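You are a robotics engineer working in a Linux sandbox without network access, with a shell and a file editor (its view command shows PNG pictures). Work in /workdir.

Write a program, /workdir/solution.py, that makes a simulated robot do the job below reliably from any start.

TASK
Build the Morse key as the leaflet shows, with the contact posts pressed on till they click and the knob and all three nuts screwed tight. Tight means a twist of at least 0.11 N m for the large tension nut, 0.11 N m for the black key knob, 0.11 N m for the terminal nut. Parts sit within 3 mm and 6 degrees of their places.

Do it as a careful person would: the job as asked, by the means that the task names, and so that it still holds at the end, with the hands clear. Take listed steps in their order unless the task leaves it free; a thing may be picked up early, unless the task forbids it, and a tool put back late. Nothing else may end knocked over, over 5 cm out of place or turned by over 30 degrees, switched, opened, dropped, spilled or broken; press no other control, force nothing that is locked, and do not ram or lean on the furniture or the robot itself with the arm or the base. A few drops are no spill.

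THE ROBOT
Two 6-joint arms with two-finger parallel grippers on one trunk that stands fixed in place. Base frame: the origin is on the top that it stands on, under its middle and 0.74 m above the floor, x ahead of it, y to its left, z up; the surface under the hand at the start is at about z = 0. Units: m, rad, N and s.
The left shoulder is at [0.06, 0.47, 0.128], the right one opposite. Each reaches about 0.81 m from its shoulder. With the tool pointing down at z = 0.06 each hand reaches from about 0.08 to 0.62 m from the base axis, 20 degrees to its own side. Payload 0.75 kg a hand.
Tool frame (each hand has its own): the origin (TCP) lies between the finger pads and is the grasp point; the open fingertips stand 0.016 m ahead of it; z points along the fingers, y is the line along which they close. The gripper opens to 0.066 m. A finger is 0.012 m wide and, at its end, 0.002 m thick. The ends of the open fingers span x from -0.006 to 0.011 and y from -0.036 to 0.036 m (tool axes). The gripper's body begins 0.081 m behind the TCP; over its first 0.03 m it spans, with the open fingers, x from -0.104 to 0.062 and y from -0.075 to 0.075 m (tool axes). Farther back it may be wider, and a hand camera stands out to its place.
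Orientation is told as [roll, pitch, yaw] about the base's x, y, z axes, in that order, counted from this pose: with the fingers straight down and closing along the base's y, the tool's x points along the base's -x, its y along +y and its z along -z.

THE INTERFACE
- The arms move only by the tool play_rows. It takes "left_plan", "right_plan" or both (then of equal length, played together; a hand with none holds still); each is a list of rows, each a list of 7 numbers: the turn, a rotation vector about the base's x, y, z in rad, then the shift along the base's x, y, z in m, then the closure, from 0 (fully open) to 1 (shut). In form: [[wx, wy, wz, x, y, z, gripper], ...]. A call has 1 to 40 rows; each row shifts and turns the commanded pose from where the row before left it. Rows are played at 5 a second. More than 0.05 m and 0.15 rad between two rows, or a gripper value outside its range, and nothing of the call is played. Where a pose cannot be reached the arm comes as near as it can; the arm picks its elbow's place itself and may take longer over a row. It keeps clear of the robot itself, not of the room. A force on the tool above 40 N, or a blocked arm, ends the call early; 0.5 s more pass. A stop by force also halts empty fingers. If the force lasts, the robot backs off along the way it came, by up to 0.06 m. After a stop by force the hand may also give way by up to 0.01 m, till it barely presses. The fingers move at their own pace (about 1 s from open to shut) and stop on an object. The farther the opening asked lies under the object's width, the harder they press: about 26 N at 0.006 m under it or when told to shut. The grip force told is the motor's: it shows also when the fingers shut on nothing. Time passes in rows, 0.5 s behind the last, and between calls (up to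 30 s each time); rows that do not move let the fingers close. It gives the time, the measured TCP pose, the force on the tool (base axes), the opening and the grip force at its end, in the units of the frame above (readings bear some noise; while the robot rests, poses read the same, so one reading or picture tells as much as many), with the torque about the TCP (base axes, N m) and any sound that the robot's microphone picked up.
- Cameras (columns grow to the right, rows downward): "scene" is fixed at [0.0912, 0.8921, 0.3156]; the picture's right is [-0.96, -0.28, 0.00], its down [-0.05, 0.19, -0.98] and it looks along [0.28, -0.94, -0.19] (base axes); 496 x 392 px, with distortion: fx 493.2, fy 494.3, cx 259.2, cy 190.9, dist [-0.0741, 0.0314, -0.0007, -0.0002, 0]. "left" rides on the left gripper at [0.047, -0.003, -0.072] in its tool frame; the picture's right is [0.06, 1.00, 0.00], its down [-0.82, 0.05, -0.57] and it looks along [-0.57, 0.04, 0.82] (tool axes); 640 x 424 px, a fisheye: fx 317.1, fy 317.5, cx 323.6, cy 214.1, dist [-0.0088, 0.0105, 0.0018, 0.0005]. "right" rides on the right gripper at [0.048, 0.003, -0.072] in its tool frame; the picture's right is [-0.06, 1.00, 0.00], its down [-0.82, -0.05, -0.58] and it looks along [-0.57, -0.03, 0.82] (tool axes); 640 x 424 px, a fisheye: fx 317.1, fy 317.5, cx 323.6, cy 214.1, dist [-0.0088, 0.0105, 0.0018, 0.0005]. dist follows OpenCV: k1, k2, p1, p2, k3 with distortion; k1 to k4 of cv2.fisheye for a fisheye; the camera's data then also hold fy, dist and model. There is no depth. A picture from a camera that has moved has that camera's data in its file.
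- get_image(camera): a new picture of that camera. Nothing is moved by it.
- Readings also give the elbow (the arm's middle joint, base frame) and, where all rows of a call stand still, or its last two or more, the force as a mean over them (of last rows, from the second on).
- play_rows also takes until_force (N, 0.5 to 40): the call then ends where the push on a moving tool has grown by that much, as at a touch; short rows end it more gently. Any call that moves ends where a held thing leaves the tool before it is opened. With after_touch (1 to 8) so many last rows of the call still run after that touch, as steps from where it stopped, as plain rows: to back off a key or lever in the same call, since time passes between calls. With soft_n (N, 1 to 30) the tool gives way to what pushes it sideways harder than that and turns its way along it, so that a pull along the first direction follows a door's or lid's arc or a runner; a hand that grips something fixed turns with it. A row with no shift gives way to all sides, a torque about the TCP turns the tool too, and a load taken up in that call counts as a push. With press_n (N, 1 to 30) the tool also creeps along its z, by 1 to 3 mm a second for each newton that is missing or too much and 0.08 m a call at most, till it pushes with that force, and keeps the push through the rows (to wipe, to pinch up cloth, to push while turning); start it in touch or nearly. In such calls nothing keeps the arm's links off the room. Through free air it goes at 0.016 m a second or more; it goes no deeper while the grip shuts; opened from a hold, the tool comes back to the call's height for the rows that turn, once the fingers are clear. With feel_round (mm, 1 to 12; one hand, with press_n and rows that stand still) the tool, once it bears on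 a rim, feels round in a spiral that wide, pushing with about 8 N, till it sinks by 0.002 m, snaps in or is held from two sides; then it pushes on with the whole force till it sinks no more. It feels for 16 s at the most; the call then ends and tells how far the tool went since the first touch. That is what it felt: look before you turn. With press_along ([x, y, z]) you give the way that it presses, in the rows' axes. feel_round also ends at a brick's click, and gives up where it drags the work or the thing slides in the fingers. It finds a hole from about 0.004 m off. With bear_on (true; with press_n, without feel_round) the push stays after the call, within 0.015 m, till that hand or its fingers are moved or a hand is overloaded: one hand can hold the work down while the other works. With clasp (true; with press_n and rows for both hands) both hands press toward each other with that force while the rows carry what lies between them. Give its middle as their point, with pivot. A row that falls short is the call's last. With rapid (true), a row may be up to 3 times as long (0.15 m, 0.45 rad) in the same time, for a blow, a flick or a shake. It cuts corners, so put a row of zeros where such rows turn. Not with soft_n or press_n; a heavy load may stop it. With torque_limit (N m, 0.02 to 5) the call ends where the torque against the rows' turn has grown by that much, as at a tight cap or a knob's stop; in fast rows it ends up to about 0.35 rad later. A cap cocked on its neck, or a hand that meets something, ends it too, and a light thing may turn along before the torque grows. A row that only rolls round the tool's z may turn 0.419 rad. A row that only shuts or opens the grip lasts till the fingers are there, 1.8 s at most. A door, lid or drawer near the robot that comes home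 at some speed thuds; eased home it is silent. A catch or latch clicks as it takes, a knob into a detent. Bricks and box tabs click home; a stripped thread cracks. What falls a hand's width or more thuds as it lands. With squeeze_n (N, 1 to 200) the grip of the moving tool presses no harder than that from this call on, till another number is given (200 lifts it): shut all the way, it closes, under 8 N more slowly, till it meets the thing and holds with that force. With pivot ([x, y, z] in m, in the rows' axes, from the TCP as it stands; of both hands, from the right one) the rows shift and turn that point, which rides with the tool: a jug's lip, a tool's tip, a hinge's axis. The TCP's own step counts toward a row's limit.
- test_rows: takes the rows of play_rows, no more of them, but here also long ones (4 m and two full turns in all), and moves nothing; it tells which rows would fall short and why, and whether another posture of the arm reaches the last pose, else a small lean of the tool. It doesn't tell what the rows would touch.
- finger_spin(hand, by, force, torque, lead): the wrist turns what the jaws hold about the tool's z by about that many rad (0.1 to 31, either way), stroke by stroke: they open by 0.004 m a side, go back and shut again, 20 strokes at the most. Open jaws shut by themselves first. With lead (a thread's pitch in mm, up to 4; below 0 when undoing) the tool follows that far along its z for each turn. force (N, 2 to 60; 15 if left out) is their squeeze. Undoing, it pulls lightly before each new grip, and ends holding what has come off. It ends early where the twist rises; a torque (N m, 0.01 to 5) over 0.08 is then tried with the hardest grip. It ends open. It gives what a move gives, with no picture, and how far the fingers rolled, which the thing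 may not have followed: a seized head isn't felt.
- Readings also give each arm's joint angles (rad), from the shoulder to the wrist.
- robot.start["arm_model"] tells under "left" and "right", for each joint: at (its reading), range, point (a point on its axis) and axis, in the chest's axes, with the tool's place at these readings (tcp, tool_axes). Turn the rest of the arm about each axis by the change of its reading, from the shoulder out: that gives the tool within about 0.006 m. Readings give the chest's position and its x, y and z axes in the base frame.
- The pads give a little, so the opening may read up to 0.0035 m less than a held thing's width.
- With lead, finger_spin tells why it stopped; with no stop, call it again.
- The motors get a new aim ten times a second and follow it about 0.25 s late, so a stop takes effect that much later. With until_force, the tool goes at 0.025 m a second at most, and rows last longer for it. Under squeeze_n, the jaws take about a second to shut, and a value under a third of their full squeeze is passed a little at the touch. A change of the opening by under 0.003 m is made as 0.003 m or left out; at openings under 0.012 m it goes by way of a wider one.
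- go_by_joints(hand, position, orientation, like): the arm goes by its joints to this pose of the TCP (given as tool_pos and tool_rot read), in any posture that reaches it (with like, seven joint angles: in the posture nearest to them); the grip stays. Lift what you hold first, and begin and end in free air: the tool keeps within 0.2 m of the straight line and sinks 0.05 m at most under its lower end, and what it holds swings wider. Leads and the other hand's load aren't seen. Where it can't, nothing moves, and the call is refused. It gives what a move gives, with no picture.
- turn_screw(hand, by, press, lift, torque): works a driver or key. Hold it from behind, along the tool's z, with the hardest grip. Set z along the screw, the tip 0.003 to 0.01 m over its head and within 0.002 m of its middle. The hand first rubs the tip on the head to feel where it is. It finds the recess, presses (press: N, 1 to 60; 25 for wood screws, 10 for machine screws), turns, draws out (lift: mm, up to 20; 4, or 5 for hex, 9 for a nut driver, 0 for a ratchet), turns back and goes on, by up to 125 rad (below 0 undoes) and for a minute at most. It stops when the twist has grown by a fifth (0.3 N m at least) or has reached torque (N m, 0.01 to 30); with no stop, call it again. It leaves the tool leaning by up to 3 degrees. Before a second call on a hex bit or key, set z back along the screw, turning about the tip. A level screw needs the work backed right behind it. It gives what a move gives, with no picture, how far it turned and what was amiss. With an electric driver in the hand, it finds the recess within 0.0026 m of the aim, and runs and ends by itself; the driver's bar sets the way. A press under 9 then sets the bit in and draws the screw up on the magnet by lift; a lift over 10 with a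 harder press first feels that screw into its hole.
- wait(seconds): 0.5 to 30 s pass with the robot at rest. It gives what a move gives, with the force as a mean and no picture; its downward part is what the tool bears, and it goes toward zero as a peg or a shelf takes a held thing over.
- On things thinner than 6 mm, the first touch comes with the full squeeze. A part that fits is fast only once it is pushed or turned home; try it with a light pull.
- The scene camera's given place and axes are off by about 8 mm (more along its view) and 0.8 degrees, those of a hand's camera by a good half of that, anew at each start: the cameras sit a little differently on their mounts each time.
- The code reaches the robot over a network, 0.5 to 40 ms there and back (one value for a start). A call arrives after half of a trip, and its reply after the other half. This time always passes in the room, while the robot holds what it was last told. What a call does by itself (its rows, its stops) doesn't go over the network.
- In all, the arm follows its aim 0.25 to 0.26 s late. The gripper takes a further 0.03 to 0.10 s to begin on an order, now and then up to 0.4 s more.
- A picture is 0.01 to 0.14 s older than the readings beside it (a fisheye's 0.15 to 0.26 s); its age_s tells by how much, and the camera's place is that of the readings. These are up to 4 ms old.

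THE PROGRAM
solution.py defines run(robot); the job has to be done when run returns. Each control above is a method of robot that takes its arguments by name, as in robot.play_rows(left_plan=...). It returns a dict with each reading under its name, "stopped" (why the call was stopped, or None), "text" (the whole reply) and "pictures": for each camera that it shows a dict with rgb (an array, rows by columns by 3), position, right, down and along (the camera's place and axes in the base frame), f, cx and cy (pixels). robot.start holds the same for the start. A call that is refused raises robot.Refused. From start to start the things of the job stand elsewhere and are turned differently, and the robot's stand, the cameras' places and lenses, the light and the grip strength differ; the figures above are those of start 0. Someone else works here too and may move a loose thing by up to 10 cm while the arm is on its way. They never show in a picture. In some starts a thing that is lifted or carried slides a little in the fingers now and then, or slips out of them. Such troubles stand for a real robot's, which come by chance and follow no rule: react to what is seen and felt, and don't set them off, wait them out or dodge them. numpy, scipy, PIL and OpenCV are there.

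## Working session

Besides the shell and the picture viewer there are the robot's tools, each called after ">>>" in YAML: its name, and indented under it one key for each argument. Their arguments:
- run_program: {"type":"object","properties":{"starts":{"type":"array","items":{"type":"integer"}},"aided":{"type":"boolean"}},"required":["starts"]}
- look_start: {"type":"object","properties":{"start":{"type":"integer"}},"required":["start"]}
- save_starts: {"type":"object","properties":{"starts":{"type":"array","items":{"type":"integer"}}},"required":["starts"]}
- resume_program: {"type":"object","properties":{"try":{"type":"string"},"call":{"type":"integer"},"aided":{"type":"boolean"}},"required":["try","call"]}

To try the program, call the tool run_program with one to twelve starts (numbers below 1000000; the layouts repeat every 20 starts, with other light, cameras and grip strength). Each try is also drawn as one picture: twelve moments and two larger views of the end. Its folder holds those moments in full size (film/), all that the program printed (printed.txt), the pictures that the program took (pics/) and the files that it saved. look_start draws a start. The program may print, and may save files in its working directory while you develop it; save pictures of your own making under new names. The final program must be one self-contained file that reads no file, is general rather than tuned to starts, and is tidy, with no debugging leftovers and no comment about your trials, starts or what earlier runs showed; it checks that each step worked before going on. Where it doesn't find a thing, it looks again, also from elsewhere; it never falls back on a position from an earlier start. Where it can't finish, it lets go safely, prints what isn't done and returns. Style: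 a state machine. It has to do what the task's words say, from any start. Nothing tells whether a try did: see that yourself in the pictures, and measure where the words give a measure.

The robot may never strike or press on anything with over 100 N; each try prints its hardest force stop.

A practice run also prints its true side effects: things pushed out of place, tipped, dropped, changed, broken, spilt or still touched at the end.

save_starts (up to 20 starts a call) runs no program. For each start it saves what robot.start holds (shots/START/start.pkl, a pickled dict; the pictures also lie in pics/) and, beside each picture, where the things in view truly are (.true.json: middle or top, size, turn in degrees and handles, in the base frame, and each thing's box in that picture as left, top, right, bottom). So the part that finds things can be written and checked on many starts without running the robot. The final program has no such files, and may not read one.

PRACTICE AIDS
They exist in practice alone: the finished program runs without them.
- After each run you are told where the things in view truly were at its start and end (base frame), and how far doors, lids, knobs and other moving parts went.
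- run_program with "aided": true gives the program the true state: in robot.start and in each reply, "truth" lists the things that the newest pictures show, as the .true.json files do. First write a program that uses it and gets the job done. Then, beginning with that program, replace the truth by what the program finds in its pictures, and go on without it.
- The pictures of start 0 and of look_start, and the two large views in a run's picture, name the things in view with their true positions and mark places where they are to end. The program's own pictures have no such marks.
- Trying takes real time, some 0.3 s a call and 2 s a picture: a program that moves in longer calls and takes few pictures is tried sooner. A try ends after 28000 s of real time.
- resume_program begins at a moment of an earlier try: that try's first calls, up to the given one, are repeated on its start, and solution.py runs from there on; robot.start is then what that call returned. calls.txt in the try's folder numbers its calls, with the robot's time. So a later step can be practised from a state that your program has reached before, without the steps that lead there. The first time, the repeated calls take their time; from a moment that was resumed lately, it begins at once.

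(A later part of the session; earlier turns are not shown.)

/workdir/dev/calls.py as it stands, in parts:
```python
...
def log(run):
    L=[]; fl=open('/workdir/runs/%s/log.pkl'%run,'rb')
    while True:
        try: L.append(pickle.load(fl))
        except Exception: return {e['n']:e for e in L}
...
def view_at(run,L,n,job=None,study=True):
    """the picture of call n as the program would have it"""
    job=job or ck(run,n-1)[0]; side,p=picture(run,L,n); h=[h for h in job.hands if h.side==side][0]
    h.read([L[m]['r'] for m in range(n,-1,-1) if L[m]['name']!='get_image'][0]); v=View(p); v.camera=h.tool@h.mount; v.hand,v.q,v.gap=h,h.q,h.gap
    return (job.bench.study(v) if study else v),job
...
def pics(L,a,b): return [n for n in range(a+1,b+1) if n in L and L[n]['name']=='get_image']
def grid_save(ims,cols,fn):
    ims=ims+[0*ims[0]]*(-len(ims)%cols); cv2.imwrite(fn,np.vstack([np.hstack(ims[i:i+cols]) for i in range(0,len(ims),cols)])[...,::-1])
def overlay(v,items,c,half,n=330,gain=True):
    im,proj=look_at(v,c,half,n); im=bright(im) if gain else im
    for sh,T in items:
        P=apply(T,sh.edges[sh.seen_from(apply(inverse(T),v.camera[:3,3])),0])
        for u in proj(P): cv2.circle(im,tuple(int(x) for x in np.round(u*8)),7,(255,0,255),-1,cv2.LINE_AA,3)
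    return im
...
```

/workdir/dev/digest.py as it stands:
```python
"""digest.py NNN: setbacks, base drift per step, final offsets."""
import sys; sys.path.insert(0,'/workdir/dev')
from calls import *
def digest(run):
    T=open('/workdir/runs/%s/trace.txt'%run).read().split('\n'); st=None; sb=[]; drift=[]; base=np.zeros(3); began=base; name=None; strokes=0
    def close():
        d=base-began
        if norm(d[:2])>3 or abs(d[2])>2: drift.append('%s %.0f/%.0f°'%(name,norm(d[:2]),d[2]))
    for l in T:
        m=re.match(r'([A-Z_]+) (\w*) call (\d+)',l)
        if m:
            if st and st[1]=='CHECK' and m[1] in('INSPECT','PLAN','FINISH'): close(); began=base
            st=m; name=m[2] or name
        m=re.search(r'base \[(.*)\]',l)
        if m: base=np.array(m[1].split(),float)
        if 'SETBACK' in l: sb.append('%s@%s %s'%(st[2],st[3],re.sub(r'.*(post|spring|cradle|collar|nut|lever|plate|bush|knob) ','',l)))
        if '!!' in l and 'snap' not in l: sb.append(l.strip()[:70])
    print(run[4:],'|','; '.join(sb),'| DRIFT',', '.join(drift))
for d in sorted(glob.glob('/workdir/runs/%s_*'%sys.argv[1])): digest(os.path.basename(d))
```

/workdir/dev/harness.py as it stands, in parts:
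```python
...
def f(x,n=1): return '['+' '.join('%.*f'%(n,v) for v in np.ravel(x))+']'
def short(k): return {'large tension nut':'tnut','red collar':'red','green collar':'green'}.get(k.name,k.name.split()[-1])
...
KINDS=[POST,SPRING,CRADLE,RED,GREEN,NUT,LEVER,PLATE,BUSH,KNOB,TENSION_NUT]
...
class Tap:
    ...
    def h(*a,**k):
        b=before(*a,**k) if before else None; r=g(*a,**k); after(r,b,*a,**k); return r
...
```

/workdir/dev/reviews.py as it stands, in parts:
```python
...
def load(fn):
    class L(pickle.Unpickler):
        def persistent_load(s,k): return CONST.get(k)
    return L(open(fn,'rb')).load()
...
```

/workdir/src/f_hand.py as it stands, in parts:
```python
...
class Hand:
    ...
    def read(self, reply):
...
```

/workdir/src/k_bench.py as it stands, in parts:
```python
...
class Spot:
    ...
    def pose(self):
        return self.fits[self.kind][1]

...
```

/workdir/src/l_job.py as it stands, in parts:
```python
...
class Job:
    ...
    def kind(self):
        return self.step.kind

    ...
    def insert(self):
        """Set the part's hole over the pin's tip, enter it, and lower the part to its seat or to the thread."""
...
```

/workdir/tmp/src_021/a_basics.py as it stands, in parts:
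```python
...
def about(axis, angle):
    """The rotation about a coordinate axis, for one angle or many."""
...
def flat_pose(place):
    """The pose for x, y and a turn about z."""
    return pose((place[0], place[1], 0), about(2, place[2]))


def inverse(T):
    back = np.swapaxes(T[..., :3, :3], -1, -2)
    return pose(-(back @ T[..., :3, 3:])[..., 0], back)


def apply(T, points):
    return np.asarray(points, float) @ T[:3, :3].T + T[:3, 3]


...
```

```bash
cd /workdir; python dev/digest.py 023 | cut -c1-900; awk '/^INSERT green/,/^CHECK green/' runs/023_start21/trace.txt | head -70 | cut -c1-200
```

```text
start21 | nut@71 did not go onto its pin; post@377 slid in the fingers; post@398 was not seen on its pin; post@475 did not click; green@634 did not go onto its pin; green@643 did not go onto its pin; green@653 did not go onto its pin; green@663 did not go onto its pin; green@676 did not go onto its pin; green@688 did not go onto its pin; nut@746 did not go onto its pin | DRIFT nut 7/-6°, nut 4/-3°, tnut 4/3°, knob 10/4°
start22 | post@85 did not click; post@161 did not click; spring@194 did not go onto its pin; cradle@255 did not go onto its pin; plate@320 did not go onto its pin; bush@369 did not go onto its pin; tnut@425 did not go onto its pin; green@824 did not go onto its pin; nut@1320 did not go onto its pin | DRIFT knob 9/3°, nut 8/-5°, nut 4/-3°
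start23 | post@139 did not click; post@163 did not click; nut@522 did not go onto its pin; !!598 stopped in row 7 (right hand): the force on the tool passed its ; nut@591 jammed | DRIFT nut 8/-5°, nut 5/-3°, knob 6/4°
start24 | !!66 stopped in row 5 (right hand): the held thing left the tool; the ; post@65 slipped from the fingers; !!265 stopped in row 6 (left hand): the held thing left the tool; the ; cradle@264 slipped from the fingers; cradle@320 did not go onto its pin; green@396 did not go onto its pin; green@409 did not go onto its pin; green@421 did not go onto its pin; nut@468 did not go onto its pin; knob@1098 did not go onto its pin; knob@1110 did not go onto its pin | DRIFT nut 4/-3°, nut 5/-3°, tnut 6/3°, knob 4/2°
start25 | nut@653 could not be gripped for tightening | DRIFT nut 12/-8°, tnut 3/2°, knob 8/4°
start26 | post@35 could not be gripped; post@52 could not be gripped; post@66 could not be gripped; post@78 could not be gripped; post@91 could not be gripped; post@104 could not be gripped; post@115 could not be gripped; post@129 could not be gripped; post@142 could not be gripped; post@155 could not be gripped; post@169 could not be gripped; post@182 could not be gripped; post@196 could not be gripped; post@211 could not be gripped; post@227 could not be brought to its place | DRIFT 
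start27 | post@62 did not go onto its pin; post@72 did not go onto its pin; post@88 did not go onto its pin; post@102 did not go onto its pin; post@113 did not go onto its pin; post@125 did not go onto its pin; post@153 did not go onto its pin; post@167 did not go onto its pin; post@181 did not go onto its pin; post@195 did not go onto its pin; post@210 did not go onto its pin; post@220 did not go onto its pin; post@246 did not go onto its pin; post@275 was not seen on its pin; post@379 did not go onto its pin; red@493 did not go onto its pin; nut@564 did not go onto its pin; nut@591 could not be gripped for screwing; nut@667 could not be gripped for screwing; nut@832 did not go onto its pin; tnut@1149 did not go onto its pin | DRIFT nut 21/13°, nut 5/5°, tnut 5/-2°, knob 3/-2°
start28 | post@109 could not be gripped; red@256 did not go onto its pin; nut@520 was not found; lever@706 did not go onto its pin | DRIFT nut 7/-5°, tnut 9/-5°, knob 2/2°
start29 | post@71 did not click; post@113 did not go onto its pin; post@145 did not click; red@254 did not go onto its pin; green@296 did not go onto its pin; green@305 did not go onto its pin; nut@603 did not go onto its pin; nut@615 did not go onto its pin | DRIFT nut 6/-4°, nut 5/-3°, tnut 3/1°, knob 9/4°
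start30 | post@97 could not be gripped; post@162 did not click; cradle@221 was not found; nut@436 could not be gripped for screwing; nut@546 could not be gripped for tightening; nut@583 could not be gripped for tightening; nut@619 could not be gripped for tightening; nut@648 could not be gripped for tightening; nut@749 did not go onto its pin; nut@922 could not be gripped for screwing; plate@1045 did not go onto its pin; bush@1086 did not go onto its pin; knob@1284 did not go onto its pin; knob@1296 did not go onto its pin; knob@1305 did not go onto its pin; knob@1317 did not go onto its pin | DRIFT nut 6/5°, tnut 3/-0°, knob 3/-4°
start31 | post@160 did not go onto its pin; red@275 did not go onto its pin; green@319 slid in the fingers; nut@412 did not go onto its pin; nut@428 did not go onto its pin; tnut@920 slid in the fingers; tnut@948 did not go onto its pin | DRIFT nut 3/-2°, nut 11/-7°, tnut 5/3°, knob 4/2°
start32 | red@232 did not go onto its pin; red@247 did not go onto its pin; nut@502 did not go onto its pin; nut@511 did not go onto its pin; nut@527 did not go onto its pin; nut@537 did not go onto its pin; nut@553 did not go onto its pin; nut@566 did not go onto its pin; tnut@841 was not found; tnut@884 did not go onto its pin; tnut@902 did not go onto its pin | DRIFT red 3/-0°, nut 4/2°, nut 4/3°, knob 5/-3°
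INSERT green call 634 sim 870 real 1859 cpu 77
   settle 1 [0.2 0.1 -0.1 -0.0 -0.1 0.1]
   held 0.67 [0.2 -0.0 -0.1 -0.0 -0.0 -0.0] gap 13.0 [59.7 24.5 58.8] t0 d-19 true [58 26 59] t1 y146
   #638 reg True [-0.0 -0.0 -0.0 -0.1 0.1 -0.2] base [-2.2 -7.3 -5.7]
   settle 0 [0.1 0.2 -0.2 -0.2 -0.2 0.5]
    push [-0 -0 -2] [0.3 -0.2 -0.7] F [6.3, -9.1, 13.5]
   lower 2 [-0.2 0.0 -0.2 0.2 -1.2 2.1] F [6.3, -9.1, 13.5] 
   held 0.65 [-0.1 2.5 0.0 0.0 0.0 -0.1] gap 13.0 [59.1 26.2 63.1] t3 d-58 true [58 28 63] t4 y147
   #643 reg True [0.0 -0.0 0.0 -0.0 0.6 -0.0] base [-2.2 -6.9 -5.7]
   SETBACK the green collar did not go onto its pin
INSERT green call 643 sim 876 real 1880 cpu 77
   settle 2 [-0.0 0.1 -0.0 -0.4 -0.3 -1.4]
   held 0.64 [-0.0 0.5 -0.0 0.1 -0.0 -0.1] gap 13.0 [59.4 25.0 57.8] t1 d-50 true [58 25 58] t1 y146
   #648 reg True [-0.1 0.0 -0.1 0.4 0.0 -0.1] base [-2.2 -6.7 -5.8]
   settle 0 [0.3 0.3 -0.0 -0.2 -0.5 -0.4]
    push [-0 -0 -2] [-0.0 -0.0 -1.1] F [12.1, -22.3, 1.7]
   lower 2 [-0.5 -0.3 -0.2 1.4 -2.0 4.3] F [12.1, -22.3, 1.7] 
   held 0.65 [-0.0 -0.2 -0.0 0.0 0.0 -0.0] gap 13.0 [60.9 24.7 66.8] t1 d133 true [59 25 67] t0 y146
   #653 reg True [-0.0 -0.0 -0.0 -0.1 0.4 -0.3] base [-2.2 -6.3 -5.9]
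   SETBACK the green collar did not go onto its pin
INSERT green call 653 sim 885 real 1899 cpu 77
   settle 2 [0.1 -0.1 -0.0 0.1 0.1 -0.8]
   held 0.65 [0.0 0.0 -0.0 0.0 0.0 -0.0] gap 13.0 [59.3 26.8 57.8] t0 d-136 true [58 27 58] t1 y146
   #658 reg True [-0.0 0.0 0.0 0.3 0.5 0.1] base [-2.1 -5.7 -5.8]
   settle 0 [0.1 -0.1 -0.1 0.2 0.1 -0.3]
    push [-0 -0 -2] [0.0 -0.1 -0.7] F [4.3, -6.3, 10.6]
   lower 2 [-0.6 -0.0 0.5 -0.0 -1.0 2.3] F [4.3, -6.3, 10.6] 
   held 0.65 [-0.2 -0.1 0.1 0.0 0.0 -0.0] gap 13.0 [59.4 27.9 66.6] t0 d168 true [58 27 67] t0 y147
   #663 reg True [0.0 -0.0 -0.1 -0.0 0.2 -0.0] base [-2.2 -5.7 -5.9]
   SETBACK the green collar did not go onto its pin
INSERT green call 663 sim 892 real 1919 cpu 77
   settle 1 [0.1 0.1 -0.1 0.3 -0.3 1.4]
   held 0.64 [0.2 0.1 -0.1 0.1 -0.0 -0.0] gap 13.0 [60.8 24.9 60.1] t0 d-0 true [60 24 60] t1 y146
   #667 reg True [-0.0 -0.0 -0.0 0.1 0.2 0.0] base [-2.2 -5.4 -5.9]
   settle 4 [0.1 0.4 -0.1 -0.4 0.3 0.4]
    push [-0 -0 -2] [0.0 -0.0 -0.1] F [-0.1, 0.1, 11.7]
   lower 2 [-0.0 -0.2 -0.0 -0.4 -0.2 2.6] F [-0.1, 0.1, 11.7] 
   held 0.65 [0.0 1.9 -0.0 -0.0 -0.0 -0.1] gap 13.0 [61.1 25.4 65.4] t2 d-53 true [60 25 66] t3 y146
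   #676 reg True [-0.0 -0.0 0.0 0.0 0.4 -0.2] base [-2.1 -5.1 -6.0]
   SETBACK the green collar did not go onto its pin
INSERT green call 676 sim 903 real 1946 cpu 78
   settle 0 [0.2 -0.4 -0.0 0.9 0.9 1.0]
   held 0.63 [0.2 0.3 -0.1 0.0 -0.0 -0.1] gap 13.0 [61.8 28.4 59.8] t0 d-97 true [61 27 60] t1 y146
   #679 reg True [-0.0 0.0 -0.0 0.4 0.3 -0.1] base [-2.1 -4.9 -6.0]
   settle 4 [0.0 0.2 -0.2 0.0 0.1 1.2]
    push [-0 -0 -2] [0.0 0.1 -0.3] F [3.0, -4.5, 11.7]
   lower 2 [-0.4 -0.2 -0.1 -0.6 -0.7 2.5] F [3.0, -4.5, 11.7] 
   held 0.66 [-0.1 -0.1 0.0 0.0 0.0 -0.0] gap 13.0 [61.3 28.9 63.3] t0 d-168 true [60 27 63] t1 y146
   #688 reg True [0.0 -0.0 -0.0 -0.1 0.2 -0.1] base [-2.0 -4.7 -6.0]
   SETBACK the green collar did not go onto its pin
INSERT green call 688 sim 913 real 1970 cpu 78
   settle 3 [0.4 0.3 0.3 -1.1 -0.1 0.2]
   held 0.66 [0.2 -0.1 -0.1 0.0 -0.1 -0.0] gap 13.0 [57.9 26.5 58.8] t0 d-19 true [57 25 59] t1 y147
   #694 reg True [-0.0 0.0 -0.0 0.3 0.2 0.1] base [-1.9 -4.5 -5.9]
   settle 6 [0.1 0.1 0.1 -0.3 -0.0 0.4]
    push [-0 -0 -2] [0.4 -0.6 0.1] F [2.4, -4.3, 8.9]
   lower 2 [-0.5 -0.4 0.1 0.9 -2.1 4.3] F [2.4, -4.3, 8.9] 
   held 0.66 [-0.2 0.7 0.1 0.0 0.1 -0.1] gap 13.0 [58.7 27.4 65.5] t0 d-58 true [57 25 66] t1 y146
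   #705 reg True [-0.0 -0.0 -0.1 -0.1 -0.1 -0.0] base [-2.0 -4.2 -6.0]
   plan_on Lstand 9.7(0,22>22)@0,90
   SETBACK the green collar did not go onto its pin
CARRY green call 705 sim 927 real 2010 cpu 78
   held 0.63 [-0.1 -0.7 -0.0 -0.0 0.1 -0.1] gap 13.0 [1.9 88.1 30.7] t1 d135 true [1 86 30] t1 y142
   #707 reg True [-0.2 0.1 -0.3 0.8 -0.9 -0.3] base [-2.4 -5.0 -6.2]
SET_DOWN green call 707 sim 930 real 2016 cpu 78
   settle 0 [-0.1 0.3 0.0 -1.6 0.5 -1.4]
   lower 1 [0.2 -0.2 0.0 0.9 0.1 0.0] F [-6.8, 13.5, 1.6] 
PLAN green call 712 sim 936 real 2028 cpu 78
   plan Rfit 0.2(0,3>3)
PICK green call 712 sim 936 real 2029 cpu 78
```

```bash
cd /workdir; python - <<'E'
import sys; sys.path.insert(0,'/workdir/dev')
from calls import *
L=log('023_start21')
for t in L[638]['r']['truth']: print({k:v for k,v in t.items() if k!='box'})
E
python dev/calls.py 023_start21 632 665 | cut -c1-170
```

```text
{'name': 'brass bearing cradle', 'centre': [0.33, -0.077, 0.045], 'size': [0.06, 0.02, 0.033], 'yaw': -96.0, 'tilt': 0, 'foot_top_z': [0.028, 0.061]}
{'name': 'coil spring', 'centre': [0.302, -0.075, 0.038], 'size': [0.012, 0.012, 0.02], 'yaw': 3.0, 'tilt': 0, 'foot_top_z': [0.028, 0.048]}
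{'name': 'brass key lever', 'centre': [0.388, -0.361, 0.022], 'size': [0.034, 0.14, 0.024], 'yaw': -32.0, 'tilt': 0, 'foot_top_z': [0.01, 0.034]}
{'name': 'white bush', 'centre': [0.165, -0.109, 0.007], 'size': [0.016, 0.016, 0.008], 'yaw': 104.0, 'tilt': 90, 'foot_top_z': [-0.003, 0.018]}
{'name': 'brown finger plate', 'centre': [0.38, -0.31, 0.02], 'size': [0.04, 0.04, 0.004], 'yaw': -90.0, 'tilt': 0, 'foot_top_z': [0.018, 0.023]}
{'name': 'green collar', 'centre': [0.378, -0.044, 0.059], 'size': [0.015, 0.015, 0.01], 'yaw': 146.0, 'tilt': 1, 'foot_top_z': [0.054, 0.064]}
{'name': 'red collar', 'centre': [0.371, -0.119, 0.035], 'size': [0.015, 0.015, 0.01], 'yaw': -42.0, 'tilt': 0, 'foot_top_z': [0.03, 0.04]}
{'name': 'contact post', 'centre': [0.367, -0.081, 0.038], 'size': [0.014, 0.014, 0.02], 'yaw': 77.0, 'tilt': 0, 'foot_top_z': [0.028, 0.048]}
{'name': 'contact post', 'centre': [0.275, -0.072, 0.038], 'size': [0.014, 0.014, 0.02], 'yaw': -162.0, 'tilt': 0, 'foot_top_z': [0.028, 0.048]}
{'name': 'large tension nut', 'centre': [0.292, -0.185, 0.017], 'size': [0.022, 0.021, 0.013], 'yaw': 28.0, 'tilt': 0, 'foot_top_z': [0.01, 0.023]}
{'name': 'black key knob', 'centre': [0.29, -0.31, 0.024], 'size': [0.027, 0.027, 0.028], 'yaw': -90.0, 'tilt': 0, 'foot_top_z': [0.01, 0.039]}
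{'name': 'terminal nut', 'centre': [0.371, -0.119, 0.046], 'size': [0.017, 0.016, 0.013], 'yaw': 165.0, 'tilt': 0, 'foot_top_z': [0.04, 0.053]}
{'name': 'terminal nut', 'centre': [0.217, 0.188, 0.017], 'size': [0.017, 0.016, 0.013], 'yaw': 117.0, 'tilt': 0, 'foot_top_z': [0.01, 0.023]}
{'name': 'morse key base', 'centre': [0.317, -0.076, 0.043], 'size': [0.104, 0.156, 0.065], 'yaw': -96.0, 'tilt': 0, 'foot_top_z': [0.01, 0.075]}
{'name': 'beige job board', 'centre': [0.32, -0.07, 0.012], 'size': [0.6, 0.28, 0.024], 'yaw': -90.0, 'tilt': 0, 'foot_top_z': [0.0, 0.024]}
{'name': 'morse key leaflet', 'centre': [0.589, -0.074, 0.133], 'size': [0.42, 0.193, 0.265], 'yaw': -90.0, 'tilt': 0, 'foot_top_z': [0.0, 0.265]}
632 l 3 cmd [0.4 -2.4 24.0] tip [76.1 280.7 28.0] F [0.1, -0.7, -9.2] tw -0.01 gap 13.0 q5 -0.58 
633 l 11 cmd [-19.9 -253.1 27.9] tip [60.5 26.9 66.5] F [-14.1, 22.8, -4.3] tw 0.00 gap 13.0 q5 -0.06 
634 pic [61 26 69] t0 y147 z[0.064, 0.074]
635 l 3 cmd [-2.2 1.2 -13.5] tip [59.3 26.4 57.1] F [1.9, -1.0, 5.4] tw 0.06 gap 13.0 q5 -0.06 
636 l 2 cmd [0.3 0.6 11.8] tip [57.9 26.5 56.7] F [0.2, -2.9, 0.1] tw 0.01 gap 13.0 q5 -0.05 
637 l 1 cmd [0.0 0.0 0.0] tip [57.9 26.5 56.7] F [0.8, -2.6, 0.2] tw -0.01 gap 13.0 q5 -0.05 
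638 pic [58 26 59] t1 y146 z[0.054, 0.064]
639 l 5 cmd [-0.3 0.4 -20.2] tip [58.0 25.7 52.5] F [5.0, -8.8, 12.0] tw 0.02 gap 13.0 q5 -0.05 
640 l 1 cmd [-0.0 -0.0 -2.0] tip [58.3 25.5 51.8] F [6.3, -9.1, 13.5] tw 0.05 gap 13.0 q5 -0.06 
641 l 3 cmd [2.2 -1.5 44.8] tip [57.2 28.2 60.5] F [-1.5, 1.6, -7.5] tw 0.05 gap 13.0 q5 -0.06 
642 l 1 cmd [0.0 0.0 0.0] tip [57.4 28.1 61.1] F [-0.8, 1.4, -8.5] tw 0.03 gap 13.0 q5 -0.06 
643 pic [58 28 63] t4 y147 z[0.058, 0.069]
644 l 5 cmd [-0.2 -0.6 -8.5] tip [59.6 25.4 57.5] F [15.0, -24.4, -0.2] tw 0.03 gap 13.0 q5 -0.06 
645 l 2 cmd [-1.2 1.8 -14.1] tip [57.6 26.2 54.9] F [2.8, -5.3, -1.5] tw 0.01 gap 13.0 q5 -0.06 
646 l 2 cmd [2.7 -3.0 6.4] tip [57.9 25.9 55.2] F [1.0, -0.5, -3.8] tw 0.03 gap 13.0 q5 -0.06 
647 l 1 cmd [0.0 0.0 0.0] tip [58.0 25.9 55.6] F [0.2, -1.4, -2.8] tw 0.03 gap 13.0 q5 -0.06 
648 pic [58 25 58] t1 y146 z[0.053, 0.063]
649 l 5 cmd [-0.5 1.4 2.1] tip [59.6 24.3 54.9] F [12.7, -20.4, 0.4] tw 0.03 gap 13.0 q5 -0.06 
650 l 1 cmd [0.0 -0.1 -2.0] tip [59.7 24.2 53.9] F [12.1, -22.3, 1.7] tw 0.05 gap 13.0 q5 -0.06 
651 l 3 cmd [-0.9 -1.2 18.7] tip [58.9 26.1 64.0] F [-0.4, 2.2, -8.6] tw 0.03 gap 13.0 q5 -0.06 
652 l 1 cmd [0.0 0.0 0.0] tip [59.3 25.6 64.6] F [-0.1, 1.3, -7.4] tw 0.02 gap 13.0 q5 -0.06 
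653 pic [59 25 67] t0 y146 z[0.062, 0.072]
654 l 3 cmd [-1.9 5.7 -36.6] tip [56.4 27.6 57.9] F [-4.4, 6.9, 1.7] tw -0.03 gap 13.0 q5 -0.06 
655 l 2 cmd [1.8 -2.9 12.6] tip [58.7 27.3 58.2] F [2.6, -3.0, -1.1] tw 0.01 gap 13.0 q5 -0.06 
656 l 2 cmd [-1.8 0.4 -0.8] tip [57.9 27.3 55.9] F [9.6, -15.7, 3.4] tw -0.01 gap 13.0 q5 -0.06 
657 l 1 cmd [0.0 0.0 0.0] tip [57.8 27.4 55.8] F [9.6, -14.9, 2.6] tw -0.07 gap 13.0 q5 -0.06 
658 pic [58 27 58] t1 y146 z[0.053, 0.063]
659 l 5 cmd [-0.3 0.2 -19.2] tip [57.5 26.2 52.6] F [2.4, -4.3, 6.3] tw -0.05 gap 13.0 q5 -0.07 
660 l 1 cmd [-0.0 -0.0 -2.0] tip [57.6 26.0 51.9] F [4.3, -6.3, 10.6] tw -0.01 gap 13.0 q5 -0.07 
661 l 3 cmd [3.4 -1.1 44.5] tip [57.4 28.0 63.9] F [-2.8, 2.4, -7.0] tw 0.03 gap 13.0 q5 -0.06 
662 l 1 cmd [0.0 0.0 0.0] tip [57.6 27.9 64.4] F [-1.9, 0.7, -8.0] tw 0.04 gap 13.0 q5 -0.06 
663 pic [58 27 67] t0 y147 z[0.062, 0.072]
664 l 3 cmd [1.9 -3.5 -30.8] tip [60.5 22.6 58.4] F [-13.3, 23.1, -2.5] tw 0.10 gap 13.0 q5 -0.05 
665 l 2 cmd [-3.1 2.8 9.1] tip [59.2 24.8 57.9] F [-0.5, 1.0, -0.2] tw 0.06 gap 13.0 q5 -0.05 
```

```bash
cd /workdir; cat > dev/inserts.py <<'E'
"""inserts.py NNN: each INSERT's settle, first lower, posture and the true error."""
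import sys; sys.path.insert(0,'/workdir/dev')
from calls import *
vec=lambda s:np.array(s.split(),float)
def cases(run):
    T=open('/workdir/runs/%s/trace.txt'%run).read(); L=log(run)
    for m in re.finditer(r'^INSERT (\w+) call (\d+).*\n((?:   .*\n)*)',T,re.M):
        body=m[3]; a=int(m[2]); st=re.findall(r'settle (\d+) \[(.*?)\]',body); lo=re.findall(r'lower (\d+) \[(.*?)\]',body)
        if len(st)<2 or not lo: continue
        n=int(re.search(r'#(\d+) reg',body)[1]); h=re.search(r'held (\S+) .*gap \S+ \[(.*?)\]',body); base=vec(re.search(r'base \[(.*?)\]',body)[1])
        side=list(L[n]['r']['pictures'])[0]; tr=L[n]['r']['truth']; r=L[n-1]['r']
        B=[t for t in tr if t['name']=='morse key base']; kind=[k for k in KINDS if short(k)==m[1]][0]
        err=np.full(3,np.nan); tool=Rotation.from_euler('xyz',r[side+'_tool_rot']).as_matrix()@TOOL_DOWN
        P=[t for t in tr if t['name']==kind.name]
        if B and P:
            B=B[0]; Tb=flat_pose((*B['centre'][:2],(B['yaw']+90)*DEG)); mine=apply(inverse(flat_pose(base*(MM,MM,DEG))),vec(h[2])*MM)
            err=min((apply(inverse(Tb),t['centre'])-mine for t in P),key=norm)*1e3
        yield dict(run=run,kind=m[1],call=a,side=side,ok='did not go' not in body,tries=int(st[1][0]),settle=vec(st[1][1])[3:],lower=vec(lo[0][1])[3:],err=err,tool=tool,elbow=r[side+'_joint angles'][3],support=float(h[1]))
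if __name__=='__main__':
    C=[c for d in sorted(glob.glob('/workdir/runs/%s_*'%sys.argv[1])) for c in cases(os.path.basename(d))]
    pickle.dump(C,open('/workdir/tmp/inserts.pkl','wb'))
    for c in C:
        if not c['ok'] or len(sys.argv)>2: print(c['run'][9:],c['kind'],c['call'],c['side'][0],'ok' if c['ok'] else 'NO','el %.2f'%c['elbow'],'set',c['tries'],f(c['settle']),'low',f(c['lower']),'err',f(c['err']))
E
python dev/inserts.py 023; python - <<'E'
import pickle,numpy as np
np.set_printoptions(precision=2,suppress=True)
C=pickle.load(open('/workdir/tmp/inserts.pkl','rb'))
print(len(C),sum(c['ok'] for c in C))
for k in sorted({c['kind'] for c in C}):
    S=[c for c in C if c['kind']==k and np.abs(c['err']).max()<4]; E=np.array([c['err'] for c in S]); Et=np.array([c['err']@c['tool'] for c in S])
    lo=np.array([c['lower']@c['tool'] for c in S if c['ok']])
    print(k,len(S),sum(c['ok'] for c in S),'base',E.mean(0),E.std(0),'tool',Et.mean(0),Et.std(0),'lower ok',lo.mean(0),lo.std(0))
for a,b in((0,.6),(.6,.8),(.8,1),(1,1.3),(1.3,3)):
    S=[c for c in C if a<c['elbow']<=b]; print(a,b,len(S),np.mean([c['ok'] for c in S]))
E
```

```text
21 nut 71 r NO el 1.37 set 7 [-0.3 -0.2 1.6] low [0.6 1.8 2.9] err [-0.3 0.6 0.4]
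21 green 634 l NO el 0.93 set 0 [-0.2 -0.2 0.5] low [0.2 -1.2 2.1] err [-1.1 0.4 0.2]
21 green 643 l NO el 1.02 set 0 [-0.2 -0.5 -0.4] low [1.4 -2.0 4.3] err [-0.7 -0.6 0.2]
21 green 653 l NO el 1.04 set 0 [0.2 0.1 -0.3] low [-0.0 -1.0 2.3] err [-0.6 0.7 0.2]
21 green 663 l NO el 1.00 set 4 [-0.4 0.3 0.4] low [-0.4 -0.2 2.6] err [-0.0 -0.2 -0.1]
21 green 676 l NO el 1.08 set 4 [0.0 0.1 1.2] low [-0.6 -0.7 2.5] err [0.1 -0.3 0.2]
21 green 688 l NO el 1.07 set 6 [-0.3 -0.0 0.4] low [0.9 -2.1 4.3] err [0.1 0.1 0.2]
21 nut 746 l NO el 0.98 set 2 [-0.4 -0.0 1.1] low [2.1 -2.4 3.2] err [-0.7 -0.7 -0.1]
22 spring 194 r NO el 1.36 set 3 [-0.2 0.1 -0.0] low [1.6 0.1 2.0] err [0.2 0.1 1.1]
22 cradle 255 r NO el 1.35 set 1 [-0.3 0.2 1.2] low [-0.0 0.2 2.6] err [0.5 0.4 -0.7]
22 plate 320 r NO el 1.54 set 4 [0.0 -0.1 0.5] low [0.3 3.1 2.4] err [-0.2 0.7 -1.3]
22 bush 369 l NO el 1.04 set 7 [-0.5 0.4 1.8] low [0.6 -0.6 2.6] err [0.7 0.2 -0.6]
22 tnut 425 r NO el 1.63 set 0 [0.4 0.4 1.1] low [0.4 1.7 2.6] err [0.8 0.9 -0.3]
22 green 824 r NO el 1.03 set 4 [0.1 -0.1 -0.1] low [1.3 -0.1 3.8] err [0.1 -0.3 -0.5]
22 nut 1320 l NO el 1.01 set 3 [0.2 0.0 -0.6] low [1.5 -2.0 3.3] err [0.1 -0.6 -0.3]
23 nut 522 r NO el 0.92 set 2 [-0.4 -0.4 -1.2] low [0.5 0.2 3.6] err [0.7 0.8 -0.4]
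24 cradle 320 r NO el 1.15 set 7 [2.1 2.8 1.4] low [1.4 1.1 3.3] err [0.7 0.5 -1.0]
24 green 396 l NO el 1.01 set 4 [-0.0 0.0 -0.7] low [0.7 -0.4 4.3] err [0.4 -0.6 -1.0]
24 green 409 l NO el 1.04 set 3 [-0.2 0.2 -0.1] low [0.2 -0.4 2.7] err [0.5 -0.8 -0.9]
24 green 421 l NO el 1.05 set 3 [-0.4 0.3 1.2] low [0.4 -1.2 3.4] err [-0.2 -0.2 -0.9]
24 nut 468 r NO el 1.18 set 3 [-0.3 -0.1 -0.4] low [0.1 0.8 3.8] err [0.4 0.5 -0.2]
24 knob 1098 r NO el 1.43 set 3 [0.0 -0.2 0.6] low [1.0 0.4 2.4] err [0.3 1.6 -0.4]
24 knob 1110 r NO el 1.48 set 3 [-0.0 -0.2 1.2] low [1.2 1.2 4.7] err [0.8 1.3 -0.7]
27 post 62 l NO el 1.19 set 0 [0.3 -0.4 0.1] low [0.9 -0.7 5.1] err [0.1 0.3 -1.6]
27 post 72 l NO el 1.19 set 7 [-0.1 0.3 0.1] low [0.5 -0.7 5.2] err [0.0 -0.0 -3.0]
27 post 88 l NO el 1.22 set 5 [-0.1 -0.2 0.9] low [0.7 -1.0 4.9] err [0.6 -0.4 -2.4]
27 post 102 l NO el 1.22 set 2 [-0.2 0.1 1.2] low [0.5 -0.4 5.6] err [-0.6 -0.1 -2.9]
27 post 113 l NO el 1.23 set 3 [-0.3 -0.1 1.0] low [1.1 -1.6 6.2] err [0.7 0.0 -2.3]
27 post 125 l NO el 1.21 set 1 [0.0 0.4 1.2] low [1.6 -1.4 5.5] err [-0.1 -0.0 -3.0]
27 post 153 l NO el 1.24 set 6 [0.2 -0.4 1.1] low [0.7 -1.0 5.5] err [0.0 0.2 -2.3]
27 post 167 l NO el 1.25 set 5 [-0.3 -0.1 1.1] low [0.7 -0.9 5.6] err [-0.6 -0.1 -2.7]
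27 post 181 l NO el 1.28 set 5 [-0.2 -0.2 0.2] low [1.8 -1.9 6.1] err [-0.5 -0.8 -2.8]
27 post 195 l NO el 1.27 set 6 [-0.2 0.0 0.5] low [0.9 -1.7 5.9] err [-0.2 -0.6 -3.0]
27 post 210 l NO el 1.31 set 0 [-0.2 -0.0 0.9] low [1.0 -1.6 6.3] err [0.6 -0.3 -3.2]
27 post 220 l NO el 1.30 set 2 [0.4 0.1 0.9] low [0.7 -0.5 6.2] err [0.1 -0.6 -3.5]
27 post 246 l NO el 1.24 set 1 [0.1 -0.2 0.2] low [0.8 0.4 4.7] err [0.1 -0.2 -2.2]
27 post 379 l NO el 0.89 set 3 [0.1 0.1 0.6] low [0.4 -0.8 2.3] err [0.8 -0.3 -0.3]
27 red 493 r NO el 0.87 set 7 [-0.9 0.9 0.5] low [0.2 0.8 4.0] err [0.2 1.5 -0.8]
27 nut 564 l NO el 0.98 set 0 [0.1 -0.1 -0.5] low [0.6 -0.8 2.7] err [-0.5 1.1 0.7]
27 nut 832 l NO el 1.12 set 0 [-0.2 -0.4 0.6] low [-0.2 -0.1 2.7] err [-0.3 -1.0 -0.3]
27 tnut 1149 r NO el 0.97 set 7 [0.2 -0.4 1.3] low [0.3 0.9 3.7] err [0.2 0.2 -0.6]
28 red 256 r NO el 0.89 set 7 [-0.3 0.6 0.9] low [0.4 -0.5 2.8] err [-0.6 1.0 0.2]
28 lever 706 r NO el 0.85 set 7 [-0.8 0.2 1.1] low [0.8 1.0 3.6] err [-1.3 -0.1 -1.5]
29 post 113 r NO el 1.20 set 6 [0.5 0.4 0.2] low [1.4 1.0 2.1] err [-0.2 0.4 0.4]
29 red 254 r NO el 1.29 set 7 [0.6 0.3 1.7] low [2.1 1.2 2.9] err [0.1 0.7 -0.1]
29 green 296 r NO el 1.42 set 0 [-0.4 0.2 0.9] low [0.8 0.9 2.6] err [1.2 0.6 -1.3]
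29 green 305 r NO el 1.63 set 3 [0.3 0.5 0.2] low [2.1 1.8 3.6] err [0.4 1.8 0.3]
29 nut 603 r NO el 1.01 set 3 [-0.3 -0.0 1.1] low [1.1 1.1 4.7] err [0.8 -0.3 0.1]
29 nut 615 r NO el 1.00 set 7 [0.3 0.4 2.0] low [0.4 2.4 4.2] err [-0.0 0.4 -0.6]
30 nut 749 l NO el 0.93 set 4 [-0.1 0.3 -1.2] low [0.4 -0.2 2.0] err [0.1 0.2 -0.1]
30 plate 1045 r NO el 1.02 set 1 [0.1 -0.2 -0.2] low [0.4 2.2 2.5] err [-0.1 0.3 -0.3]
30 bush 1086 l NO el 1.05 set 0 [0.0 -0.2 0.1] low [-0.2 -0.6 2.7] err [-0.0 -0.5 0.3]
30 knob 1284 r NO el 0.96 set 2 [0.4 0.5 0.7] low [0.0 0.4 3.1] err [1.3 0.8 -0.4]
30 knob 1296 r NO el 0.97 set 1 [-0.3 -0.2 0.3] low [0.5 0.4 3.6] err [1.6 1.1 0.1]
30 knob 1305 r NO el 0.97 set 2 [-0.4 -0.2 0.8] low [0.9 0.4 3.7] err [0.8 0.9 0.1]
30 knob 1317 r NO el 0.95 set 4 [-0.1 0.1 1.0] low [-0.3 1.1 2.4] err [1.4 1.6 -0.8]
31 post 160 r NO el 1.29 set 7 [0.4 0.5 -0.2] low [0.3 -0.2 2.3] err [0.4 0.9 -0.9]
31 red 275 r NO el 1.36 set 2 [-0.2 -0.3 -0.4] low [1.3 1.1 3.4] err [0.7 1.1 -0.3]
31 nut 412 r NO el 1.38 set 7 [-0.7 0.4 0.3] low [-0.2 0.2 2.1] err [0.7 0.8 -0.2]
31 nut 428 r NO el 1.41 set 1 [0.2 -0.4 0.7] low [-0.2 0.3 2.3] err [0.3 1.3 0.0]
31 tnut 948 r NO el 1.32 set 4 [0.0 0.0 0.7] low [0.5 1.1 2.9] err [0.3 0.4 -0.5]
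32 red 232 l NO el 0.90 set 7 [-0.3 -0.1 -0.5] low [0.0 -0.4 2.8] err [0.0 -0.5 -0.9]
32 red 247 l NO el 0.91 set 3 [0.4 -0.4 0.6] low [0.0 -0.3 2.3] err [0.2 -0.8 -0.7]
32 nut 502 l NO el 1.19 set 0 [0.1 0.3 -0.3] low [0.2 -0.8 2.5] err [-0.3 -0.5 -0.3]
32 nut 511 l NO el 1.24 set 7 [0.4 -0.2 1.1] low [0.9 -0.9 3.0] err [0.5 -0.7 0.0]
32 nut 527 l NO el 1.20 set 1 [-0.2 -0.4 -1.1] low [0.8 -1.2 2.0] err [-0.5 -0.5 -0.1]
32 nut 537 l NO el 1.23 set 7 [-0.5 0.1 0.3] low [0.6 -0.9 4.1] err [0.2 -1.2 -0.2]
32 nut 553 l NO el 1.22 set 3 [0.1 -0.1 0.4] low [1.1 -0.5 3.9] err [0.1 -0.3 -0.5]
32 nut 566 l NO el 1.22 set 4 [0.1 0.5 -0.1] low [0.6 0.2 2.9] err [0.2 -0.6 -0.2]
32 tnut 884 r NO el 0.76 set 7 [0.0 0.7 -0.1] low [0.9 0.0 3.7] err [-1.1 0.6 -1.3]
32 tnut 902 r NO el 0.78 set 1 [-0.2 0.1 0.6] low [0.3 1.1 4.1] err [-0.7 -0.3 -1.4]
216 145
bush 13 11 base [ 0.1  -0.11 -0.51] [0.53 0.41 0.47] tool [-0.35  0.06  0.45] [0.27 0.58 0.45] lower ok [ 0.11 -0.02  0.62] [0.55 0.33 1.01]
cradle 13 11 base [ 0.25  0.28 -0.55] [0.52 0.34 0.3 ] tool [-0.28  0.32  0.56] [0.49 0.31 0.28] lower ok [0.01 0.08 0.26] [0.53 0.39 0.92]
green 23 11 base [-0.02  0.13 -0.38] [0.54 0.65 0.57] tool [-0.14  0.03  0.45] [0.65 0.41 0.62] lower ok [0.05 0.08 0.31] [0.51 0.4  1.02]
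knob 17 11 base [ 0.87  0.95 -0.56] [0.39 0.75 0.56] tool [-1.32 -0.25  0.62] [0.57 0.4  0.57] lower ok [ 0.06  0.06 -0.03] [0.45 0.5  0.85]
lever 12 11 base [-0.47  0.09 -0.7 ] [0.57 0.54 0.65] tool [ 0.2  -0.24  0.66] [0.72 0.56 0.63] lower ok [-0.12 -0.19 -0.19] [0.48 0.72 0.56]
nut 40 22 base [-0.   -0.06 -0.15] [0.5  0.69 0.33] tool [-0.3  -0.19  0.16] [0.56 0.51 0.36] lower ok [0.06 0.03 0.36] [0.67 0.32 1.23]
plate 13 11 base [-0.    0.21 -0.62] [0.54 0.45 0.52] tool [-0.14  0.18  0.6 ] [0.59 0.4  0.52] lower ok [ 0.49 -0.15  0.65] [0.47 0.51 0.92]
post 38 22 base [ 0.1  -0.03 -1.17] [0.42 0.41 1.2 ] tool [-0.15 -0.01  1.17] [0.47 0.35 1.19] lower ok [0.1  0.06 0.2 ] [0.39 0.34 1.14]
red 17 11 base [-0.05  0.51 -0.22] [0.45 0.58 0.45] tool [-0.47  0.44  0.23] [0.4  0.44 0.48] lower ok [-0.07  0.05  0.38] [0.71 0.24 1.2 ]
spring 11 10 base [0.11 0.18 0.39] [0.42 0.47 0.69] tool [-0.13  0.13 -0.43] [0.48 0.37 0.7 ] lower ok [-0.96 -0.24  0.01] [1.07 0.74 1.07]
tnut 16 11 base [ 0.21  0.33 -0.69] [0.76 0.45 0.61] tool [-0.4  -0.28  0.72] [0.36 0.75 0.58] lower ok [-0.29  0.19 -0.42] [0.63 0.45 0.63]
0 0.6 0 nan
0.6 0.8 4 0.5
0.8 1 50 0.68
1 1.3 91 0.5714285714285714
1.3 3 71 0.8028169014084507
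numpy/_core/fromnumeric.py:3860: RuntimeWarning: Mean of empty slice.
  return _methods._mean(a, axis=axis, dtype=dtype,
numpy/_core/_methods.py:144: RuntimeWarning: invalid value encountered in scalar divide
  ret = ret.dtype.type(ret / rcount)
```

```bash
cd /workdir; awk '/^INSERT post call 72/{exit} {print}' runs/023_start27/trace.txt | cut -c1-220; awk '/^INSERT post call 220/,/^INSERT post call 379/' runs/023_start27/trace.txt | cut -c1-200 | grep -v '^   #' | head -70
```

```text
LOCATE post call 0 sim 0 real 0 cpu 1
   #4 reg True [-0.9 -1.3 5.1 -17.4 -12.3 0.2] base [1.4 -1.3 0.2]
   #4 reg True [1.5 0.6 2.7 11.9 -2.8 -2.4] base [0.7 0.3 -0.0]
SURVEY post call 4 sim 4 real 11 cpu 1
   stock 1 lever 1.05 [-6 -176]; cradle 1.10 [108 52]; plate 1.17 [62 -241]; knob 0.94 [0 -240]; tnut 1.16 [65 -297]; post 0.78 [138 -103]; post 0.79 [55 175]; nut 1.06 [-16 221]; nut 1.00 [6 257]; spring 0.94 [-118 -37]
INSPECT post call 30 sim 39 real 174 cpu 32
   #33 reg True [0.2 0.0 0.1 -0.1 -1.0 0.6] base [0.3 0.0 -0.0]
   #35 reg True [-0.2 -0.4 -0.4 0.7 0.9 -2.2] base [0.3 -0.0 -0.0]
   review True post 0.72 spring 0.64 nut 0.55 [53.6 176.1 17.1] t90 d139 true [55 173 17] t91 y-40
PLAN post call 35 sim 83 real 221 cpu 33
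   plan Lstand 14.6(9,-29>59)@84,210
PICK post call 35 sim 83 real 221 cpu 33
   #37 reg True [0.2 0.5 -0.2 1.0 -1.5 -0.8] base [0.3 -0.0 -0.0]
   confirm 0.82 [53.7 175.6 17.1] t90 d140 by [0.1 -0.5 -0.0] true [55 173 17] t91 y-40
   settle 1 [0.1 0.4 0.2 -0.6 -0.3 0.6]
   grip 12.9 32.4
CARRY post call 41 sim 94 real 243 cpu 33
   held 0.63 [-0.1 -3.7 0.1 -0.1 0.1 0.0] gap 12.6 [85.3 210.0 33.8] t3 d45 true [84 210 30] t179 y31
   #44 reg False [0.0 0.0 0.0 0.0 0.0 0.0] base [0.3 -0.0 -0.0]
SET_DOWN post call 44 sim 105 real 263 cpu 33
   settle 0 [0.3 -0.6 0.0 0.6 -0.9 0.7]
    push [-0 -0 -2] [0.1 -0.0 -0.1] F [-21.9, 4.1, 7.8]
   lower 2 [-0.5 0.1 -0.2 0.6 -0.0 3.9] F [-21.9, 4.1, 7.8] 
PLAN post call 50 sim 112 real 284 cpu 33
   plan Lfit 0.1(0,0>0)
PICK post call 50 sim 112 real 285 cpu 34
   #52 reg True [-0.1 -0.0 -0.1 -0.1 -0.8 0.2] base [0.3 -0.0 -0.0]
   confirm 0.73 [85.1 209.9 20.1] t0 d148 by [0.6 0.1 0.1] true [83 210 20] t180 y30
   settle 5 [-0.2 -0.0 0.0 -0.2 -0.5 0.4]
   grip 12.6 33.0
CARRY post call 60 sim 126 real 306 cpu 34
   held 0.62 [-0.3 0.6 0.1 0.3 0.1 -1.8] gap 12.6 [-41.6 -0.4 60.2] t1 d24 true [-43 -2 59] t180 y61
   #62 reg True [-0.0 -0.2 0.1 -0.9 -1.2 0.1] base [0.3 -0.0 -0.0]
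INSERT post call 62 sim 129 real 312 cpu 34
   settle 2 [-0.2 -0.4 0.1 0.6 -0.4 -0.8]
   held 0.66 [0.0 -0.2 0.0 0.3 -0.0 -0.5] gap 12.6 [-41.8 -0.3 48.6] t1 d160 true [-42 0 47] t179 y61
   #67 reg True [-0.0 0.0 0.1 -0.0 -0.0 0.1] base [0.3 -0.0 -0.0]
   settle 0 [-0.3 -0.6 0.2 0.3 -0.4 0.1]
    push [-0 -0 -2] [-0.0 -0.0 -0.1] F [-7.1, 12.8, 10.4]
   lower 2 [-0.6 -0.2 0.1 0.9 -0.7 5.1] F [-7.1, 12.8, 10.4] 
   held 0.66 [-0.0 0.4 0.1 0.2 -0.0 -0.5] gap 12.6 [-42.7 0.2 53.3] t0 d-21 true [-43 0 51] t179 y61
   #72 reg True [0.0 -0.0 -0.0 0.4 -0.1 0.1] base [0.5 -0.2 -0.1]
   SETBACK the contact post did not go onto its pin
INSERT post call 220 sim 268 real 712 cpu 36
   settle 0 [-0.3 -0.2 -0.2 0.4 -0.3 0.8]
   held 0.67 [-0.0 0.1 0.1 0.1 -0.0 -0.0] gap 12.6 [-40.4 -1.9 49.5] t0 d88 true [-42 -2 46] t180 y68
   settle 2 [-0.1 -0.1 0.1 0.4 0.1 0.9]
    push [-0 -0 -2] [0.1 -0.0 0.1] F [-2.4, 4.6, 15.3]
   lower 2 [-0.3 -0.3 0.0 0.7 -0.5 6.2] F [-2.4, 4.6, 15.3] 
   held 0.65 [-0.0 0.6 0.1 -0.0 -0.0 -0.2] gap 12.6 [-41.1 -1.9 53.6] t1 d-8 true [-43 -1 51] t179 y68
   plan_on Lstand 8.2(0,11>11n)@56,150
   SETBACK the contact post did not go onto its pin
CARRY post call 230 sim 276 real 738 cpu 36
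   held 0.51 [0.2 -0.1 0.0 0.0 -0.1 -0.0] gap 12.6 [56.2 150.7 33.2] t0 d117 true [54 150 30] t179 y28
SET_DOWN post call 232 sim 280 real 747 cpu 37
   settle 0 [-0.1 -0.1 0.1 0.2 0.5 0.9]
    push [-0 -0 -2] [0.1 -0.1 -0.1] F [-4.2, 3.1, 10.4]
   lower 2 [-0.0 -0.1 -0.1 0.0 0.2 2.8] F [-4.2, 3.1, 10.4] 
PLAN post call 238 sim 286 real 764 cpu 37
   plan Lfit 1.4(0,-3>-3)
PICK post call 238 sim 286 real 764 cpu 37
   confirm 0.70 [55.9 152.2 20.0] t0 d116 by [-0.2 2.0 0.0] true [53 151 20] t180 y28
   settle 1 [-0.2 -0.3 0.1 0.3 0.2 0.2]
   grip 12.6 33.0
CARRY post call 244 sim 293 real 777 cpu 37
   held 0.50 [1.1 0.0 0.0 0.4 0.2 -0.3] gap 12.6 [-40.3 -0.6 58.8] t1 d-92 true [-40 -1 58] t179 y-112
INSERT post call 246 sim 298 real 792 cpu 37
   settle 0 [0.0 0.3 0.2 0.4 0.9 -0.5]
   held 0.59 [0.3 0.2 -0.0 0.4 -0.1 -0.6] gap 12.6 [-41.4 0.1 49.2] t0 d-70 true [-41 1 47] t180 y-112
   settle 1 [-0.1 0.3 0.2 0.1 -0.2 0.2]
    push [-0 -0 -2] [0.1 0.1 -0.2] F [6.4, -6.9, 16.9]
   lower 2 [-0.4 -0.3 0.2 0.8 0.4 4.7] F [6.4, -6.9, 16.9] 
   held 0.40 [-0.8 -1.1 -0.0 -1.3 0.2 5.6] gap 12.6 [-44.9 -1.3 49.6] t1 d33 true [-43 0 54] t178 y-112
   SETBACK the contact post did not go onto its pin
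INSERT post call 255 sim 306 real 818 cpu 37
   settle 3 [0.1 0.2 0.1 -0.1 -0.0 0.6]
   held 0.47 [-0.0 -0.2 0.1 -1.0 0.1 1.4] gap 12.6 [-44.0 -0.7 48.1] t0 d-8 true [-41 0 54] t179 y-112
   settle 3 [0.1 0.1 0.3 -0.1 0.4 0.2]
   lower 1 [-0.0 0.1 -0.0 -0.2 0.0 -0.2] F [0.7, -2.9, 5.9] 
    push [-0 -0 -2] [0.1 0.1 -0.2] F [5.6, -9.0, 14.1]
    push [-0 -0 -2] [0.9 -0.0 -0.2] F [4.9, -7.8, 15.9]
    push [-0 -0 -2] [1.1 -0.5 -0.5] F [4.9, -7.2, 15.1]
   lower 4 [-0.6 -0.3 0.2 2.1 -0.8 0.6] F [4.9, -7.2, 15.1] 
    push [-0 -0 -3] [1.2 0.2 -1.3] F [6.0, -7.7, 16.9]
    push [-0 -0 -3] [0.8 -0.1 -0.3] F [5.3, -5.5, 16.7]
    push [-0 -0 -3] [1.7 -0.3 -1.8] F [6.2, -6.5, 18.5]
CHECK post call 275 sim 324 real 866 cpu 37
   sight 0.15 [0.2 1.1 0.0 0.2 0.3 -0.6] [-42.4 0.7 37.8] t1 d-8 true [-26 -2 35] t90 y-90
   sight 0.17 [0.2 -0.1 0.1 -1.8 -0.5 -0.2] [-44.4 -0.4 38.2] t0 d-125 true [-26 -2 35] t90 y-90
   SETBACK the contact post was not seen on its pin
SURVEY post call 279 sim 332 real 880 cpu 38
   stock 1 lever 1.07 [-3 -175]; cradle 1.07 [107 51]; plate 1.17 [61 -242]; knob 0.94 [-0 -238]; tnut 1.11 [65 -298]; post 0.89 [-29 -3]; post 0.82 [138 -102]; spring 0.93 [-118 -36]; nut 1.05 [5 254
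INSPECT post call 304 sim 365 real 963 cpu 57
   review True post 0.97 spring 0.85 nut 0.78 knob 0.73 bush 0.59 [-27.1 -3.0 35.4] t90 d-179 true [-26 -2 35] t90 y-90
PLAN post call 308 sim 393 real 998 cpu 58
   plan Lstand 9.9(0,-48>42)@0,90
PICK post call 308 sim 393 real 998 cpu 58
   confirm 0.86 [-27.3 -2.9 35.4] t90 d179 by [-0.2 -0.2 -0.0] true [-26 -2 35] t90 y-90
   settle 2 [-0.5 0.0 -0.0 0.1 -0.4 0.7]
   grip 12.6 33.0
CARRY post call 316 sim 413 real 1029 cpu 58
   held 0.71 [0.1 -1.0 -0.1 -0.0 0.0 0.2] gap 12.6 [2.4 89.7 34.4] t0 d3 true [1 90 34] t1 y-52
SET_DOWN post call 318 sim 419 real 1044 cpu 58
   settle 1 [0.1 -0.2 0.1 0.3 -0.3 0.2]
    push [-0 -0 -2] [0.1 0.0 -0.4] F [-2.4, 2.1, 6.2]
   lower 2 [-0.2 0.2 -0.1 -0.3 0.2 0.9] F [-2.4, 2.1, 6.2] 
PLAN post call 325 sim 427 real 1064 cpu 58
   plan Lfit 1.1(0,6>6)
PICK post call 325 sim 427 real 1064 cpu 59
   confirm 0.83 [-1.8 91.8 20.0] t0 d-93 by [-1.4 1.6 -0.0] true [-1 91 20] t0 y-52
   settle 2 [-0.1 0.4 0.2 0.1 0.5 -0.3]
   grip 12.9 33.1
CARRY post call 332 sim 437 real 1080 cpu 59
```

```bash
cd /workdir; python - <<'E'
import sys; sys.path.insert(0,'/workdir/dev')
from calls import *
run='023_start27'; L=log(run); ims=[]
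T=pose((.0536,.1761,.0171),about(2,139*DEG)@about(1,math.pi/2))@pose(-POST.middle)
for n in (33,35,37):
    v,job=view_at(run,L,n); ims.append(overlay(v,[],apply(T,POST.middle),.022,260))
for n in (44,52,62,67,318,332):
    if L[n]['name']!='get_image': n=pics(L,n-1,n+9)[0]
    v,job=view_at(run,L,n); c=apply(v.hand.tool,PADS) if n!=52 else np.array([.085,.21,.02]); ims.append(overlay(v,[],c,.022,260))
grid_save(ims,3,'tmp/a.png')
E
```

```text
(no output)
```

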